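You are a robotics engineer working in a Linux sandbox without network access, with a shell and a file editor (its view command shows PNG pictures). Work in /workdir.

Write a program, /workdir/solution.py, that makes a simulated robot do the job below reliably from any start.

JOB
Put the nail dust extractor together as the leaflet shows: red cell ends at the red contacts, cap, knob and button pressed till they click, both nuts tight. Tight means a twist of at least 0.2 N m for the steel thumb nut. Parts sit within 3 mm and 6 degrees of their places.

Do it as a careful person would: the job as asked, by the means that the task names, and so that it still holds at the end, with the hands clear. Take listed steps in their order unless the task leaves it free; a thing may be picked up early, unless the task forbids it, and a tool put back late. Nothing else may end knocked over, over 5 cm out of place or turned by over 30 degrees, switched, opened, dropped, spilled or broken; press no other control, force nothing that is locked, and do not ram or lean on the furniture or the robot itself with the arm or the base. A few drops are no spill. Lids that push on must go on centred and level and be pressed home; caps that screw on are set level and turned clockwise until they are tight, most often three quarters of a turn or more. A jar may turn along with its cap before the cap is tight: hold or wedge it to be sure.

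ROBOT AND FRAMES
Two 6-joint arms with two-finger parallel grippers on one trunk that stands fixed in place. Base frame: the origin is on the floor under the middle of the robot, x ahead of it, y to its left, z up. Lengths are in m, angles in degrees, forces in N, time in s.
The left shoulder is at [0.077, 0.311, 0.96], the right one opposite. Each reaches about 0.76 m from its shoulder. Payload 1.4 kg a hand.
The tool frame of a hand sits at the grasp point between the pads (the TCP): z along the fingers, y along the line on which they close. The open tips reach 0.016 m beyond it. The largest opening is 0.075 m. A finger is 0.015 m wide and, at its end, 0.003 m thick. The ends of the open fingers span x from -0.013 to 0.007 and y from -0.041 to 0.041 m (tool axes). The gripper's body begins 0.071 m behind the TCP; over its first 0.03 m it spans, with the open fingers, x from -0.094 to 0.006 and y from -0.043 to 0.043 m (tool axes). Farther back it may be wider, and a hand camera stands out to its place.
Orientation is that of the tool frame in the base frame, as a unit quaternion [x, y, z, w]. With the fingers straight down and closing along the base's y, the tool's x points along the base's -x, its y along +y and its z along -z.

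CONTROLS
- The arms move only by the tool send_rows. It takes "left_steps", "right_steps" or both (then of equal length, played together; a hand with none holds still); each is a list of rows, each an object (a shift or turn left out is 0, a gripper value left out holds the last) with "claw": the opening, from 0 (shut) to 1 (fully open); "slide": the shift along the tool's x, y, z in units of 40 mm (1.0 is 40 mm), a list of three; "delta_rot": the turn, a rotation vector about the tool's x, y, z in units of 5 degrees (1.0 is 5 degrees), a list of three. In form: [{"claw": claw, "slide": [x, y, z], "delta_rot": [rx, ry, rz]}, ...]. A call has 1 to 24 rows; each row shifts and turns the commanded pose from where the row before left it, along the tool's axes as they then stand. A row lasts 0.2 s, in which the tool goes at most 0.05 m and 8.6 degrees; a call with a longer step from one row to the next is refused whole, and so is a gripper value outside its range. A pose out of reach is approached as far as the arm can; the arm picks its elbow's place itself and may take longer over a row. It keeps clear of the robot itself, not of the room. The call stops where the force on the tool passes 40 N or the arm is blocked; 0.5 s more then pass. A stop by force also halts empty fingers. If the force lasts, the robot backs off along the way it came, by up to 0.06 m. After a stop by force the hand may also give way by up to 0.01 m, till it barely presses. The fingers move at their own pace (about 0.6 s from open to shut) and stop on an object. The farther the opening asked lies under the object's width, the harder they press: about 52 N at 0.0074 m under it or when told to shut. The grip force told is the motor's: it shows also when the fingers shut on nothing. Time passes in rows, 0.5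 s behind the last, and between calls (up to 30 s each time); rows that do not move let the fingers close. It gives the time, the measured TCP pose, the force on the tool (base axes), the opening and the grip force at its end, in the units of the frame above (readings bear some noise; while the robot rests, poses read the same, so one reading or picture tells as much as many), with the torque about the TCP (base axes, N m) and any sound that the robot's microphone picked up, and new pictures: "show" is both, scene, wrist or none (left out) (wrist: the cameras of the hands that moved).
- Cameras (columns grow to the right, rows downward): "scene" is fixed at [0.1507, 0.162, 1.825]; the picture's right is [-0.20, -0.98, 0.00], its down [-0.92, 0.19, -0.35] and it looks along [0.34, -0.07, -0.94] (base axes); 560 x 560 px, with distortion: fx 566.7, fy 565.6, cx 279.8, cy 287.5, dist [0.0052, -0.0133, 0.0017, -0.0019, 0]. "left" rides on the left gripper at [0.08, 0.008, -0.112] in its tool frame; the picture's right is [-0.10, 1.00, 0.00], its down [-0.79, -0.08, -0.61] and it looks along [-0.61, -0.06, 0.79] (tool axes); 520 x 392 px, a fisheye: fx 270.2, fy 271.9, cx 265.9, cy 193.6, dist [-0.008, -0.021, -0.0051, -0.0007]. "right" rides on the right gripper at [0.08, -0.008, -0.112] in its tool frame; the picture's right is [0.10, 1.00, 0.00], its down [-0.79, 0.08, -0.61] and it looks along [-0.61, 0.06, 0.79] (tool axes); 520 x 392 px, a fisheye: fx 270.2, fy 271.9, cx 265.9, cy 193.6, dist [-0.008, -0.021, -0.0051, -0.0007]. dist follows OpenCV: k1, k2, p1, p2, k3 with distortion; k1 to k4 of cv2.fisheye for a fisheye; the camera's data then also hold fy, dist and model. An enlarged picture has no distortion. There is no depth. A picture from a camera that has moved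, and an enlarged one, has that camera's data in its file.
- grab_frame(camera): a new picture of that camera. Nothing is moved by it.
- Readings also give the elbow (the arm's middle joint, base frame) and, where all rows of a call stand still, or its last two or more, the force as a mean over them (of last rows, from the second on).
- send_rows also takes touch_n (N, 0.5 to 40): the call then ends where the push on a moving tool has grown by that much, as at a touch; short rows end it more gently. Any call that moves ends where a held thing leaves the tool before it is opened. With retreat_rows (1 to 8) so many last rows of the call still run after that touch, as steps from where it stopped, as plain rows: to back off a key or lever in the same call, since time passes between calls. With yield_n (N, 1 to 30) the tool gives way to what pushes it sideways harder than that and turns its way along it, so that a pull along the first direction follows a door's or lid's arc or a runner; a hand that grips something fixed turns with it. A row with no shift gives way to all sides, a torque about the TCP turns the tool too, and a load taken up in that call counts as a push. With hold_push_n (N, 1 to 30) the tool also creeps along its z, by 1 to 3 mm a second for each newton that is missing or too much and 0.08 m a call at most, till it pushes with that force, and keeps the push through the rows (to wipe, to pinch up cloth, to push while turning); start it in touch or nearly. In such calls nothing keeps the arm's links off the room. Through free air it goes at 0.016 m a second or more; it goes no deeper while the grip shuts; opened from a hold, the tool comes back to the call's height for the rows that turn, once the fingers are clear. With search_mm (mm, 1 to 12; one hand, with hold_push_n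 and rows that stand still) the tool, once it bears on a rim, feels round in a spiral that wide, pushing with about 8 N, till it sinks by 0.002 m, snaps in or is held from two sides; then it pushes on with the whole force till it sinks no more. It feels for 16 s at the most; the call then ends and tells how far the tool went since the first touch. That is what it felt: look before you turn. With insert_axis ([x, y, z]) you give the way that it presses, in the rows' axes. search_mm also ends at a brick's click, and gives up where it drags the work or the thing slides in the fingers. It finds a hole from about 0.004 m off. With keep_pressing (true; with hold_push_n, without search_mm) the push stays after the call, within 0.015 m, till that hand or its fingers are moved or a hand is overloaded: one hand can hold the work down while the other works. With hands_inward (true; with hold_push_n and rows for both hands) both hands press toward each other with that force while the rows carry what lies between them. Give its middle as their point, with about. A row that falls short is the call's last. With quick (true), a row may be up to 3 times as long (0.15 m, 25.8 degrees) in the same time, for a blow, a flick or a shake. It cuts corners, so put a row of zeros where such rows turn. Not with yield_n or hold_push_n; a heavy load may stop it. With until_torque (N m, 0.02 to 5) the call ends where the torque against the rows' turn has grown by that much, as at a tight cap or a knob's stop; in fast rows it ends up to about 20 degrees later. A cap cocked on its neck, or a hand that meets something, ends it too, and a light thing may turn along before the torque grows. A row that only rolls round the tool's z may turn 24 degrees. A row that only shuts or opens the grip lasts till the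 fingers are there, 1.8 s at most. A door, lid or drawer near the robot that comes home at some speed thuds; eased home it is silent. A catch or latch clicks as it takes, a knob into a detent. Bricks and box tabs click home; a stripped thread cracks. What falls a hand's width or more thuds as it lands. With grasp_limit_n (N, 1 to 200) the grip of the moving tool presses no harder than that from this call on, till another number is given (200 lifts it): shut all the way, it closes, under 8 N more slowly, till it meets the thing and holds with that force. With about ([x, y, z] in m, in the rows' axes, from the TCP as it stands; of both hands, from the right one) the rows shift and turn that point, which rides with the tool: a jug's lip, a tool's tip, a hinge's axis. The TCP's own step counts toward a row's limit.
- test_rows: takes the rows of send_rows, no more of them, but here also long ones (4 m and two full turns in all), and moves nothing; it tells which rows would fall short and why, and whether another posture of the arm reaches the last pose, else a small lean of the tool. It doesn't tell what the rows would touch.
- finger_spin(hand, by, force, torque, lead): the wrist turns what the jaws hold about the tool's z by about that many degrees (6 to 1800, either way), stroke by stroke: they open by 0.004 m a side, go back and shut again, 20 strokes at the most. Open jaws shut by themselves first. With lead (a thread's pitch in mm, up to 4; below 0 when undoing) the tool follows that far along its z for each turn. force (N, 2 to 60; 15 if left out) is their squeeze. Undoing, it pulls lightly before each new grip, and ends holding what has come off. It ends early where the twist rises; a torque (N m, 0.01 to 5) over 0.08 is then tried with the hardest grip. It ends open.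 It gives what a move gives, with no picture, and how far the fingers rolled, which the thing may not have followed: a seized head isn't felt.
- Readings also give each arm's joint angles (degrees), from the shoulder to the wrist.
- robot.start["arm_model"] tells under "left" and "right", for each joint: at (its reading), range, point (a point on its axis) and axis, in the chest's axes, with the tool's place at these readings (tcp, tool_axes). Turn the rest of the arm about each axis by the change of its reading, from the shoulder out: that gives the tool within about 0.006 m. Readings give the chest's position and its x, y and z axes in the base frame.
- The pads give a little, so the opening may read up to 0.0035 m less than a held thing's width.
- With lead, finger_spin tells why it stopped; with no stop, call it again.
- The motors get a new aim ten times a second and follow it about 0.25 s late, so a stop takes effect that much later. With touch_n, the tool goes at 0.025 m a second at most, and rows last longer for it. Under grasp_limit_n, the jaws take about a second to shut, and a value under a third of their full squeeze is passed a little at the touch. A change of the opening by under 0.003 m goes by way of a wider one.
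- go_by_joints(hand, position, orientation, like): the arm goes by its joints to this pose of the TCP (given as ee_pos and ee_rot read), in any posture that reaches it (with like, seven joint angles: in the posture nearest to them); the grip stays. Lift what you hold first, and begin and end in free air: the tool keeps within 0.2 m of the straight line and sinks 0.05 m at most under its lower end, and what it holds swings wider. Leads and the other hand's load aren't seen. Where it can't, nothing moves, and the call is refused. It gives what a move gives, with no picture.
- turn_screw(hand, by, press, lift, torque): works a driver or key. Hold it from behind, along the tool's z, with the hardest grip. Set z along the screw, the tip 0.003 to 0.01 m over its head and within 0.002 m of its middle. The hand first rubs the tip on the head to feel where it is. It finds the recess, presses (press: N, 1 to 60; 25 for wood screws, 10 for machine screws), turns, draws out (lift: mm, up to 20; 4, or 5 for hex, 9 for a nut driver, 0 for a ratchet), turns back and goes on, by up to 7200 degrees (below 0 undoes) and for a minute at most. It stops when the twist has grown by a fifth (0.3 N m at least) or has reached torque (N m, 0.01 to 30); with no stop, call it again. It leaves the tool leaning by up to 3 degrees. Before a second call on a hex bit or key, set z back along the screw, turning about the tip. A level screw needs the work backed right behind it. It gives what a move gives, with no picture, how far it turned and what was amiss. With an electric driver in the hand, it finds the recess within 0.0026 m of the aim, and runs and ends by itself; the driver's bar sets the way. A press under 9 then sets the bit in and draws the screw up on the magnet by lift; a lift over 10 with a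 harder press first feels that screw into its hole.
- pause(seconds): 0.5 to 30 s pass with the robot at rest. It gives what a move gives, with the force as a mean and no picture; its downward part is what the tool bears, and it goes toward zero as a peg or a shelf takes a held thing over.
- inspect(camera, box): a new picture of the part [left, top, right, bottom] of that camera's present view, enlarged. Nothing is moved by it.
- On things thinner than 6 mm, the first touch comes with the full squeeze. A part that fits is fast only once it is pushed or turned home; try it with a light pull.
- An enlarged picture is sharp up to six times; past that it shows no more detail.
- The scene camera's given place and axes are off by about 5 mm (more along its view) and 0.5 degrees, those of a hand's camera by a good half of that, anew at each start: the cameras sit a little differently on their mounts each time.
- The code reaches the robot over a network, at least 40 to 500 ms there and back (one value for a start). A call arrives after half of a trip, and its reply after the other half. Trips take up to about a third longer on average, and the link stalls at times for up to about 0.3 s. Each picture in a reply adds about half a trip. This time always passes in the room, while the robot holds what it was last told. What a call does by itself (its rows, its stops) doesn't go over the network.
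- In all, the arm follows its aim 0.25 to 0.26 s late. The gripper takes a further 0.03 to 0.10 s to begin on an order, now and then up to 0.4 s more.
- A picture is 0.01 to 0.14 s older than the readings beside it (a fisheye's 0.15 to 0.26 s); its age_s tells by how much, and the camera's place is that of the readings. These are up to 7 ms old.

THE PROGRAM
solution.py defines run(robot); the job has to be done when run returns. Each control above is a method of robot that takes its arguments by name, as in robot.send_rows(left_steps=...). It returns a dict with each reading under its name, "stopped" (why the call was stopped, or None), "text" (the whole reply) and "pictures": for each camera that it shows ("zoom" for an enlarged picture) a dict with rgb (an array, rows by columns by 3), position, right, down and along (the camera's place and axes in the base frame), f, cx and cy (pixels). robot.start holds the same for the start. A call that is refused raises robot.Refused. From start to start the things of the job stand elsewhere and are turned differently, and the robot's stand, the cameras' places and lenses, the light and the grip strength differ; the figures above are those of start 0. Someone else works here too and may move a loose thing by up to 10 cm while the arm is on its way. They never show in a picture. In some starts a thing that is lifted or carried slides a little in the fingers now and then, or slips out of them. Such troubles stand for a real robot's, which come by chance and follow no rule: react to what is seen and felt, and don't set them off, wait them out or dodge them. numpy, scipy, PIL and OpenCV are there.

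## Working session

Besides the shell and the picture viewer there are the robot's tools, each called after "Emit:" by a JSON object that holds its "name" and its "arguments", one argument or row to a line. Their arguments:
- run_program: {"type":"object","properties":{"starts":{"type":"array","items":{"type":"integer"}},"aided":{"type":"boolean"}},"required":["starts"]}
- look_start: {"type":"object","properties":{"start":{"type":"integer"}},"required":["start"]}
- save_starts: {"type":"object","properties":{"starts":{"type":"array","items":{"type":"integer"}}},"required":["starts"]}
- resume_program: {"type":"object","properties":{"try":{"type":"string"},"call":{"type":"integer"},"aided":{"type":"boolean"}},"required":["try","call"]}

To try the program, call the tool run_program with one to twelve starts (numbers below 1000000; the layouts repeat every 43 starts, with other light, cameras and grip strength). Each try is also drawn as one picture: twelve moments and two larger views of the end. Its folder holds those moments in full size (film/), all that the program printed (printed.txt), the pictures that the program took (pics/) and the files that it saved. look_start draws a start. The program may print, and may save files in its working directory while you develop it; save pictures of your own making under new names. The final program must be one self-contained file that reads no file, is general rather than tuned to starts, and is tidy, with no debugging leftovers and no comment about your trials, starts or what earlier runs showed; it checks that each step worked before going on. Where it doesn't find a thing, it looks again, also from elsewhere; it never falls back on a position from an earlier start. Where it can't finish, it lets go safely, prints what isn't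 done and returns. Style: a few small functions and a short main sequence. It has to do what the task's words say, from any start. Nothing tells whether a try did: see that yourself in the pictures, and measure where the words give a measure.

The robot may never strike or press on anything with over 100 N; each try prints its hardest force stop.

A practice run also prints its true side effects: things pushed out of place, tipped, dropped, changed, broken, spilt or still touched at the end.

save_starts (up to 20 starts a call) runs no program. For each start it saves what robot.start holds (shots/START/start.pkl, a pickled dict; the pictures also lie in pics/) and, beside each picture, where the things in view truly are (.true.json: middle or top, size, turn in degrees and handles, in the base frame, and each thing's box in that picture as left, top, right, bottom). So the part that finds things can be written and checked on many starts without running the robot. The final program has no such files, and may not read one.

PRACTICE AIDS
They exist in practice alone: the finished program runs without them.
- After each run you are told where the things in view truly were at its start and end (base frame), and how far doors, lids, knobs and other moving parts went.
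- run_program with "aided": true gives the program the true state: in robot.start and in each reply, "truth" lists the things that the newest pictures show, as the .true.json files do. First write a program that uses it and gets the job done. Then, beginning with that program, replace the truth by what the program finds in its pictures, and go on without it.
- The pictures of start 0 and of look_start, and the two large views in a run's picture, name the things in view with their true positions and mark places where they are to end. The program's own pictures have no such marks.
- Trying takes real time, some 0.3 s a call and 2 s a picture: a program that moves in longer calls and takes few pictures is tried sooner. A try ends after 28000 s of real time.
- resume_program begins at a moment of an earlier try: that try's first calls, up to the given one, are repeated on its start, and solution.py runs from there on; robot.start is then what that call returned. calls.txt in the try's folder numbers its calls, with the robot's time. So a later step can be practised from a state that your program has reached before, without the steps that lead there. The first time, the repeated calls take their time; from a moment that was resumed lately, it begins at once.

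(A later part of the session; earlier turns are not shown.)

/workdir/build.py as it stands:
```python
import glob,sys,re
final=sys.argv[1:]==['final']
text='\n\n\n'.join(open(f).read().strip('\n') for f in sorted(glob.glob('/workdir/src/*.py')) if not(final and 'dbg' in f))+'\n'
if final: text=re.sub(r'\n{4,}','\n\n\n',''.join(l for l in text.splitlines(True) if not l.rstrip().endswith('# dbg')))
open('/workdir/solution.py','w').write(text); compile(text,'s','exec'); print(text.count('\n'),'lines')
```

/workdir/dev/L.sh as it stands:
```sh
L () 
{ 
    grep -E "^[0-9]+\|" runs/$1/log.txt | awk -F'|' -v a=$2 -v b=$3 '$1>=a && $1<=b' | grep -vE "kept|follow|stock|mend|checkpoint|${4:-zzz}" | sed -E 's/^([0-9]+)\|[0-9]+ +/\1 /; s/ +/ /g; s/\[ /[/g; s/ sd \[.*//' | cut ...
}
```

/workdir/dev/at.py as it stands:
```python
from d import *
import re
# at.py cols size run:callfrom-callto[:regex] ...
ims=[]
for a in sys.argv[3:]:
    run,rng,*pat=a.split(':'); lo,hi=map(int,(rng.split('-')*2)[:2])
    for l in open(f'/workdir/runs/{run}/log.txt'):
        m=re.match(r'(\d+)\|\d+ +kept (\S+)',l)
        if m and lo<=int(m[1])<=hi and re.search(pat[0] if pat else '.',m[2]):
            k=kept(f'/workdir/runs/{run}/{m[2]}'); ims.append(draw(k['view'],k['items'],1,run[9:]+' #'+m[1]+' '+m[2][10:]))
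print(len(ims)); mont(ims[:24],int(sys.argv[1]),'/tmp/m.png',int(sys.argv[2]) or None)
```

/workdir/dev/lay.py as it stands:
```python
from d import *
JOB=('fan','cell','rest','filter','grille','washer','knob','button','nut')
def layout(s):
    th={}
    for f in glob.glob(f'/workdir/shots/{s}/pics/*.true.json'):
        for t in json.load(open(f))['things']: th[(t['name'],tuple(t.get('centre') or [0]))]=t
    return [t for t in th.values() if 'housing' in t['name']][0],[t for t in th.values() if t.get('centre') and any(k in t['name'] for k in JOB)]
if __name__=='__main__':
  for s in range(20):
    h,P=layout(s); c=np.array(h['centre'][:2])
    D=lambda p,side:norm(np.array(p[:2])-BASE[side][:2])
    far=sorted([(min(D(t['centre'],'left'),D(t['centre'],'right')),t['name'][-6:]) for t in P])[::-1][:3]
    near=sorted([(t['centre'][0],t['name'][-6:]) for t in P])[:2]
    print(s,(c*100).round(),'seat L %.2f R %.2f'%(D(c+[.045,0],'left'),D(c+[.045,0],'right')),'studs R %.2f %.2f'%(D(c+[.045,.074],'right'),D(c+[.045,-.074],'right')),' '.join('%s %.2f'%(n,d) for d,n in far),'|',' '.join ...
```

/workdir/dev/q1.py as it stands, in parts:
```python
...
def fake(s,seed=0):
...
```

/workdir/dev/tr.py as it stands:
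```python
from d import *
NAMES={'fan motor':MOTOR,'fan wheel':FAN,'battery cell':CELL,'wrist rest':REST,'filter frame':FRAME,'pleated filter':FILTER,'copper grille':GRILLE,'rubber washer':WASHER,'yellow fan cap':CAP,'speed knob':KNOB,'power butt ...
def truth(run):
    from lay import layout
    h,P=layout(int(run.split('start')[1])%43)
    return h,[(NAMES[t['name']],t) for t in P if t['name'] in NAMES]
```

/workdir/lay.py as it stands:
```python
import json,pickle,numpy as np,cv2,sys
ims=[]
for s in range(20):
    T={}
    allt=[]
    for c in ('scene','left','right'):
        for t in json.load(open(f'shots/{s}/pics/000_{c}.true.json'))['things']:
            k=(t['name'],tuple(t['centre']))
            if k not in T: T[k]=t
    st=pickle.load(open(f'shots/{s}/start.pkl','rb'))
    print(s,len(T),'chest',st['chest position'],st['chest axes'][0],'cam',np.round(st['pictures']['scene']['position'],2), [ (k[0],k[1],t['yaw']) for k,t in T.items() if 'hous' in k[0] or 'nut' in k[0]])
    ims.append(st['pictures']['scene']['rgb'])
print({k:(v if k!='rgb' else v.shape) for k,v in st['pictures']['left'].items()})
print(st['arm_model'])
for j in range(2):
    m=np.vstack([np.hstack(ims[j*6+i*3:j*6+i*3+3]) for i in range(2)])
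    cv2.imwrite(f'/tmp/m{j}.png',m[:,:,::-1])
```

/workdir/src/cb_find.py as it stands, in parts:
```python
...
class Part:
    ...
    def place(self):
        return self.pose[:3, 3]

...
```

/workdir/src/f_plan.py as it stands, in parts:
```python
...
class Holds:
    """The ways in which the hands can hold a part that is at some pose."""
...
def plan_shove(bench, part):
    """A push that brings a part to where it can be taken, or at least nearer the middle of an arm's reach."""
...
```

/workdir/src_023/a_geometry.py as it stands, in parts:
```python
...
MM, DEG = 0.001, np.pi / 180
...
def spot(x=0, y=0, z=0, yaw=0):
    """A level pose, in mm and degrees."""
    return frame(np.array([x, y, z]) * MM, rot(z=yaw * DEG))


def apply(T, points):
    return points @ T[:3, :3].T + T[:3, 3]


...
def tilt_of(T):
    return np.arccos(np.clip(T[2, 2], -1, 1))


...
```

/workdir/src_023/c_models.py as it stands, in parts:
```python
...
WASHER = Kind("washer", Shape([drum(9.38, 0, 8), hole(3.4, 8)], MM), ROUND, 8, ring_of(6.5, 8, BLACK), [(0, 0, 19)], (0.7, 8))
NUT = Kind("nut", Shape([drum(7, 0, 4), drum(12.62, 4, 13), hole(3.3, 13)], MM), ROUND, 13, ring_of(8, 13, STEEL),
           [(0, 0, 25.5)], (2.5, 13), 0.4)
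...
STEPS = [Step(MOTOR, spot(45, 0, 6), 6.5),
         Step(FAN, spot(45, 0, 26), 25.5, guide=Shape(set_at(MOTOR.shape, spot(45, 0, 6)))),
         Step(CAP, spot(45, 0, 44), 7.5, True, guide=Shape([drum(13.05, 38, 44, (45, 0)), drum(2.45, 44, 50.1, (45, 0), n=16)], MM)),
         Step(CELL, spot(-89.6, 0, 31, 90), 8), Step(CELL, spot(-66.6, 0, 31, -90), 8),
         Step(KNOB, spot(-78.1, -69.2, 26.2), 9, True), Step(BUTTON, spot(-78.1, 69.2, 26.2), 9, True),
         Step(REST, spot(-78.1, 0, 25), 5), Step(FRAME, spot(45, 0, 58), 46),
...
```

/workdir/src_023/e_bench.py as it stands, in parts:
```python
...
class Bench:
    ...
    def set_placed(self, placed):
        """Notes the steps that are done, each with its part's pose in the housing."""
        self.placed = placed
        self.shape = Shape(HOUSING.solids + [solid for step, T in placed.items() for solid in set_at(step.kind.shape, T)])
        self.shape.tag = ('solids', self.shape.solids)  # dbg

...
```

```bash
cd /workdir/dev; export OPENBLAS_NUM_THREADS=1; cat q1.py | head -40; cat > t9.py <<'E'
from q1 import *
def state(s,upto):
    b=fake(s); b.home=b.housing
    placed={st:st.seat for st in STEPS[:upto]}
    for st in placed:
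        c=[p for p in b.loose if p.kind is st.kind]
        if c: b.loose.remove(c[0])
    b.set_placed(placed); return b
for s in map(int,sys.argv[1:]):
    rows={}
    for upto in (0,7,8,12):
        b=state(s,upto)
        if s==31: b.loose.append(Part(NUT,spot(200,-30,740)))
        if s==42: b.loose.append(Part(WASHER,spot(603,-88,746)))
        for p in b.loose:
            if p.kind in (WASHER,NUT): rows.setdefault((p.kind.name,tuple((p.place[:2]*1e3).round())),[]).append(Holds(b,p,p.pose).least)
    print(s,[(k[0],[int(x) for x in k[1]],[round(float(x),1) for x in v]) for k,v in rows.items() if v[-1]>5],flush=True)
E
(timeout 100 python t9.py $(seq 0 2 42) > /tmp/a.txt &  timeout 100 python t9.py $(seq 1 2 41) > /tmp/b.txt; wait); cat /tmp/a.txt /tmp/b.txt | grep -v "\[\]$"; cat /tmp/a.txt /tmp/b.txt | wc -l
```

```text
from tr import *
from lay import layout
from types import SimpleNamespace as NS
def fake(s,seed=0):
    st=pickle.load(open(f'/workdir/shots/{s}/start.pkl','rb')); b=Bench(NS(start=st)); h,P=layout(s)
    b.calibration.housing=spot(h['centre'][0]*1e3,h['centre'][1]*1e3,746,h['yaw']+90)
    pic=st['pictures']['scene']; v=View(pic,camera_pose(pic)); b.mat=spot_mat(v,b.housing); b.mat[:3,:3]=rot(z=yaw_of(b.mat)); b.mat[2,3]=MAT_TOP
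    b.home=b.housing; b.surroundings=spot_surroundings(v,b.mat)
    rng=np.random.default_rng(s*100+seed)
    for side in SIGN: b.calibration.errors[side][:6]=rng.normal(0,1.8*DEG,6)
    for t in P:
        if t['name'] in NAMES:
            k=NAMES[t['name']]; c=np.array(t['centre'])*1e3
            T=spot(c[0],c[1],c[2]-t['size'][2]*500,t['yaw']+(0 if k is CELL else 90))
            lv=b.level(apply(T,k.shape.points*[.9,.9,0])); T[2,3]=lv.max()
            b.loose.append(Part(k,T))
    return b
if __name__=='__main__':
  for s in map(int,sys.argv[1:]):
    b=fake(s); out=[]; t0=time.process_time()
    for step in STEPS:
        if not any(p.kind is step.kind for p in b.loose): b.loose.append(Part(step.kind,next(free_spots(b,Part(step.kind,np.eye(4))))))
        tag=''; t1=time.process_time()
        for k in range(6):
            pl=next_move(b,step)
            if pl.cost==np.inf: tag+=' FAIL'; break
            tag+=' %s%.0f%s%d'%(pl.action[:2],pl.cost,pl.arm.side[0],round(180-tilt_of(pl.pick)/DEG))
            if pl.action!='shove' and norm(offset(nearest_turn(step.kind,pl.part.pose,pl.pick@inv(pl.hold)),pl.pick@inv(pl.hold))[3:])>.1: tag+='K'
            if pl.action=='seat': break
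            if pl.part.kind not in KINDS: b.calibration.housing=pl.end; tag+='H'+str((offset(pl.end,b.home)*U)[[0,1,5]].round())
            pl.part.pose=pl.end if pl.action=='shove' else pl.put@inv(pl.hold)
        if k or pl.cost>4 or 'FAIL' in tag: out.append('%s:%s(%.0fs)'%(step.kind.name[:3],tag,time.process_time()-t1))
        b.loose.remove(pl.part or [p for p in b.loose if p.kind is step.kind][0]); b.set_placed({**b.placed,step:step.seat})
    print(s,'%.0fs'%(time.process_time()-t0),' | '.join(out),flush=True)
16 [('washer', [248, -3], [1.4, 2.6, inf, inf])]
42 [('washer', [603, -88], [inf, inf, inf, inf])]
5 [('washer', [662, 95], [inf, inf, inf, inf])]
13 [('washer', [248, 27], [0.7, 1.0, inf, inf])]
27 [('washer', [220, 106], [1.5, 1.8, inf, inf])]
31 [('washer', [178, 24], [4.7, 4.8, inf, inf]), ('nut', [200, -30], [4.5, 4.6, inf, inf])]
33 [('washer', [653, 100], [inf, inf, inf, inf])]
41 [('washer', [176, -141], [7.4, 7.4, 10.1, 10.1])]
43
```

```bash
cd /workdir; python build.py; cd dev; export OPENBLAS_NUM_THREADS=1; cat > t10.py <<'E'
from q1 import *
exec(open('t9.py').read().split('for s in map')[0].split('\n',1)[1])
for s in map(int,sys.argv[1:]):
    for upto in (7,9):
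        b=state(s,upto)
        if s==42: b.loose.append(Part(WASHER,spot(603,-88,746)))
        p=max((p for p in b.loose if p.kind is WASHER),key=lambda p:p.place[0])
        t0=time.time(); pl=plan_shove(b,p)
        print(s,upto,'in housing',(apply(inv(b.housing),p.place)*1e3).round(),'mat x',(apply(inv(b.mat),p.place)*1e3).round(),'%.1f'%pl.cost,pl.arm and (pl.arm.side,(pl.end[:3,3]*1e3).round(),'tilt %.0f'%(180-tilt_of(pl.pick)/DEG),'then %.1f'%Holds(b,p,pl.end).least),'%.0fs'%(time.time()-t0),flush=True)
E
(timeout 80 python t10.py 5 42 & timeout 80 python t10.py 33; wait)
```

```text
2221 lines
33 7 in housing [140.  80.   0.] mat x [151.  73.   0.] inf None 0s
5 7 in housing [149.  75.   0.] mat x [142.  72.   0.] inf None 1s
33 9 in housing [140.  80.   0.] mat x [151.  73.   0.] inf None 0s
5 9 in housing [149.  75.   0.] mat x [142.  72.   0.] inf None 1s
42 7 in housing [140. -58.   0.] mat x [148. -67.   0.] inf None 1s
42 9 in housing [140. -58.   0.] mat x [148. -67.   0.] inf None 1s
```

```bash
cd /workdir; . dev/L.sh; echo 37; W=200 L 025_start37 1005 1020 "sink|TRUTH" | head -14;  W=200 L 025_start37 1058 1068 "sink|TRUTH" | head; W=200 L 025_start37 1120 1135 "sink|TRUTH" | head -12; grep -E "plan nut|plan strokes" runs/025_start37/log.txt | cut -c1-150; echo 34;  W=200 L 025_start34 190 204 "TRUTH" | head -12
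```

```text
37
1007 seat 0.58 [-0.02 0.66 0.44 0.07 -0.24 0.11]
1007 guide 0.52 [-0.41 0.22 0.01 -0. -0. -0.08]
1012 seat 0.59 [-0.52 1.12 -0.17 0.05 -0.1 0.15]
1012 guide 0.58 [-0.27 0.31 0.01 -0. -0. -0.02]
1014 at [0.8 -1.39 14.27 -0.19 0.3 -0.08]
1015 push 6 [-1.12 -0.69 -2.81 -0.4 0.29 -0. ] [-2.6, -0.6, 6.2]
1016 at [0.17 -0.49 14.05 -0.22 0.34 0.02]
1017 right STOP stopped in row 9 (right hand): the arm was blocked; the commanded pose is now the measured one
1017 TROUBLE the right arm was stopped: stopped in row 9 (right hand): the arm was blocked; the commanded pose is now the measured one
1060 seat 0.59 [-0.52 -0.11 0.8 0.23 -0.23 0.07]
1060 guide 0.52 [-0.56 0.57 -0. -0. -0. -0.06]
1062 at [0.67 -0.95 13.7 -0.23 0.46 -0.03]
1063 push 6 [-0.99 -0.15 -2.71 -0.15 0.29 0.13] [5.5, 3.0, 9.3]
1064 at [1.17 -1.39 13.69 -0.16 0.37 -0.1 ]
1065 right STOP stopped in row 9 (right hand): the arm was blocked; the commanded pose is now the measured one
1065 TROUBLE the right arm was stopped: stopped in row 9 (right hand): the arm was blocked; the commanded pose is now the measured one
1122 seat 0.56 [1.48 -0.04 3.15 -0.22 -0.39 0.28]
1122 guide 0.47 [0. 0.77 -0. -0. 0. 0.14]
1128 at [0.37 -0.04 11.61 0.32 1.48 0.01]
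1129 push 6 [-2.38 0.61 -2.58 0.23 0.48 -0.21] [-5.2, 2.8, 6.8]
1130 at [-0.09 0.66 11.8 0.36 1.56 0.04]
1131 left STOP stopped in row 9 (left hand): the arm was blocked; the commanded pose is now the measured one
1131 TROUBLE the left arm was stopped: stopped in row 9 (left hand): the arm was blocked; the commanded pose is now the measured one
891|175 plan nut left seat cost 4.00 tilt 35.00 25.50 49.50 41.50 [-50.  46. 107. -19.   4. -32.] [-23.  59.  48.  45.  22.  31.]
897|176 plan nut left seat cost 3.92 tilt 35.00 25.50 49.50 41.50 [-47.  47.  92.   6.   4.   3.] [-23.  59.  48.  45.  22.  31.]
941|180 plan strokes left 2.17 60 tilt 45.00
966|182 plan nut right seat cost 5.36 tilt 40.00 25.50 49.50 41.50 [ 24.  41. 109. -10.   7.  -0.] [22. 58. 52. 33. 15. 15.]
1030|189 plan nut right seat cost 7.52 tilt 45.00 25.50 49.50 41.50 [ 22.  41. 113. -15.  17.  14.] [ 27.  52.  66.  18.  -8. -12.]
1078|195 plan nut left seat cost 10.07 tilt 45.00 25.50 41.50 41.50 [-50.  68.  54.  36.  42.  56.] [-34.  65.  43.  30.  15.  13.]
1144|202 plan nut right seat cost 14.14 tilt 35.00 25.50 49.50 41.50 [ 24.  42. 103.   4.  13.  15.] [25. 63. 41. 42.  4.  1.]
34
195 seat 0.59 [-0.59 -0.23 0.18 -0.08 -0.04 -0. ]
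195 guide 0.42 [-0. 0.13 -0. 0. -0. 0.02]
196 sink 1.12 [-0.04 1.07 0.07 -0.02 -0. 0.01]
197 at [-1.58 0.38 4.35 0.69 0.15 -0.12]
197 at [-1.58 0.38 4.35 0.69 0.15 -0.12]
197 at [-1.58 0.38 4.35 0.69 0.15 -0.12]
200 push 10 [-3.1 0.74 -4.06 0.32 0.59 -0.15] [2.3, -0.9, 10.1]
202 left STOP stopped in row 11 (left hand): the arm was blocked (hand on something outside); the commanded pose is now the measured one
202 TROUBLE the left arm was stopped: stopped in row 11 (left hand): the arm was blocked (hand on something outside); the commanded pose is now the measured one
```

```bash
cd /workdir; . dev/L.sh; W=150 L 025_start64 300 428 "sink|TRUTH [^p]|push|guide|seat 0|at \[" | head -64; cd dev; python at.py 4 390 025_start64:345-420:'relocate|check_place|study_hold'
```

```text
301 housing right 0.63 [-0.09 0.31 -0.31 -0.02 0.02 -0.01]
302 check_seat knob 0.60 [-0.05 -0.26 0.18 -0.01 -0.01 0. ] shown 0.97
302 check_seat knob 0.62 [-0.41 -0.52 1.03 -0.39 0.08 0. ] shown 0.97
302 rise 1.29 0.60 0.62
302 ===== button
302 plan button left seat cost 2.74 tilt 20.00 17 41 33 [-43. 40. 113. 42. -22. 23.] [-54. 55. 75. 71. 6. -20.]
306 mat adjusted [-16. 0.12]
306 relocated button 0.49 [5.38 -4.93 2.92 -11.58 -85.41 21.02] z 747.94 tilt 86.28
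306 plan button left rest cost 21.59 tilt 105.00 17 27 41 [-49. 40. 111. 45. -13. 39.] [-32. 40. 108. 47. 6. -27.]
309 relocated button 0.57 [0.71 0.36 -0.1 0.04 0.2 0.14] z 747.83 tilt 86.08
311 check_place button 0.66 [0.35 0.14 -0.38 0.05 0.24 0.17] shown 1.00
314 check_place button 0.70 [-0.67 -0.32 -0.35 -0. -0.35 0.65] shown 0.42
316 settled [-0.54 1.01 -0.27 0.06 0.71 -0.34]
317 closed 15.80 17
319 TRUTH power button (0.203, 0.056, 0.78) 84.00 88 
319 study_hold button 0.57 [0.35 -0.47 2.36 -0.4 -0.44 -2.57] shown 0.64
322 TRUTH power button (0.313, 0.178, 0.778) 30.00 91 
322 study_hold button 0.71 [-0.15 0.4 0.99 -0.48 -0.28 0.03] shown 0.61
327 put down [-1.19 0.23 -0.49 0.19 0.23 -0.35]
330 plan button left rest cost 7.44 tilt 60.00 17 41 41 [-17. 15. 148. -4. -21. -39.] [-17. 55. 86. 69. -9. 16.]
333 TRUTH power button (0.314, 0.18, 0.754) 31.00 90 
333 relocated button 0.56 [-5.38 11.07 -0.56 -150.86 -85.9 6.03] z 753.46 tilt 96.56
333 plan button left rest cost 14.71 tilt 90.00 17 41 41 [-31. 35. 114. 38. 2. -29.] [-30. 35. 112. 34. -1. 31.]
339 relocated button 0.57 [0.7 -3.09 1.1 -84.7 -46.6 -9. ] z 754.56 tilt 5.34
339 plan button left seat cost 0.01 tilt 5.00 17 41 33 [-28. 22. 130. 21. 2. -9.] [-48. 33. 106. 37. -1. 3.]
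342 relocated button 0.47 [-2.9 5.27 4.88 80.51 49.26 8.73] z 759.44 tilt 94.03
342 plan button left rest cost 7.92 tilt 75.00 17 33 33 [-27. 50. 91. 64. -4. -32.] [-31. 23. 163. -53. -16. -32.]
348 relocated button 0.57 [2.84 -5.11 0.33 -82.28 -50.34 -9.04] z 759.76 tilt 6.05
348 plan button left seat cost 0.06 tilt 0.00 17 41 33 [-25. 24. 126. 27. 2. 6.] [-48. 37. 100. 44. -1. 2.]
351 relocated button 0.44 [-4.07 5.11 2.95 79.75 52.82 8.78] z 762.71 tilt 93.02
351 plan button left rest cost 8.93 tilt 75.00 17 27 33 [-38. 41. 107. 47. 19. -13.] [-31. 23. 163. -53. -16. -32.]
357 relocated button 0.57 [3.42 -5.2 0.06 -81.06 -53.78 -7.51] z 762.77 tilt 6.33
357 plan button left seat cost 0.09 tilt 5.00 17 41 33 [-28. 18. 133. 20. -2. -32.] [-48. 33. 106. 37. -1. 3.]
360 relocated button 0.46 [-1.3 6.47 -1.17 85.76 44.49 8.24] z 761.60 tilt 92.91
360 plan button left rest cost 9.44 tilt 75.00 17 27 33 [-46. 40. 115. 38. 32. -10.] [-31. 23. 163. -53. -16. -32.]
366 relocated button 0.57 [1.54 -6.43 0.11 -85.69 -44.33 -10.4 ] z 761.70 tilt 7.40
366 plan button left seat cost 0.19 tilt 0.00 17 41 33 [-20. 20. 131. 23. 1. 41.] [-48. 37. 100. 44. -1. 2.]
372 relocated button 0.62 [1.12 -0.65 0.44 -1.44 -3.64 -0.13] z 762.14 tilt 11.22
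372 plan button left seat cost 0.23 tilt 5.00 17 41 33 [-31. 15. 139. 14. -1. -53.] [-48. 33. 106. 37. -1. 3.]
378 relocated button 0.62 [0.28 -0.48 1.08 -0.81 -1.76 -0.09] z 763.23 tilt 13.11
378 plan button right seat cost 0.31 tilt 15.00 17 41 33 [66. 66. 48. 49. -12. 2.] [56. 36. 101. 29. 1. 3.]
383 relocated button 0.55 [4.08 -7.9 -5.02 -68.84 -39.92 -13.37] z 758.20 tilt 89.74
383 plan button left rest cost 7.78 tilt 60.00 17 41 41 [-26. 11. 158. -20. -6. -36.] [-17. 55. 86. 69. -9. 16.]
389 relocated button 0.58 [-5.92 12.33 -4.64 -149.39 -86.74 -7.61] z 753.56 tilt 97.34
389 plan button right rest cost 15.38 tilt 75.00 17 41 41 [59. 69. 46. 55. 20. 59.] [16. 17. 140. 13. 10. 42.]
395 relocated button 0.67 [6.7 -10.72 2.44 149.48 87.27 4.45] z 756.00 tilt 89.52
395 plan button left rest cost 11.01 tilt 60.00 17 41 41 [-17. 14. 148. -3. -20. -38.] [-17. 55. 86. 69. -9. 16.]
401 relocated button 0.56 [-7.18 10.5 -2.04 -143.78 -83.34 -65.77] z 753.96 tilt 91.66
401 plan button left rest cost 14.80 tilt 75.00 17 27 33 [-33. 43. 102. 51. 6. -25.] [-31. 23. 163. -53. -16. -32.]
407 relocated button 0.56 [1.93 -3.38 0.31 -81.31 -48.08 -8.86] z 754.27 tilt 6.24
407 plan button right seat cost 0.30 tilt 15.00 17 41 33 [64. 67. 47. 50. 0. 21.] [56. 36. 101. 29. 1. 3.]
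412 relocated button 0.58 [5.92 -8.11 2.62 -74.85 -43. -8.15] z 756.89 tilt 89.85
412 plan button left rest cost 11.23 tilt 75.00 17 33 27 [-16. 28. 124. 29. -22. -41.] [7. 39. 135. 14. -45. 81.]
418 relocated button 0.53 [-7.33 10.4 -4.02 -154.13 -88.56 -15.19] z 752.87 tilt 91.74
418 plan button left rest cost 16.91 tilt 75.00 17 33 33 [-33. 44. 102. 51. 7. -25.] [-31. 23. 163. -53. -16. -32.]
424 relocated button 0.55 [1.73 -2.8 0.27 -82.37 -47.37 -6.85] z 753.14 tilt 5.43
424 GIVEN UP the button could not be fitted
428 DONE 1026.90
20
```

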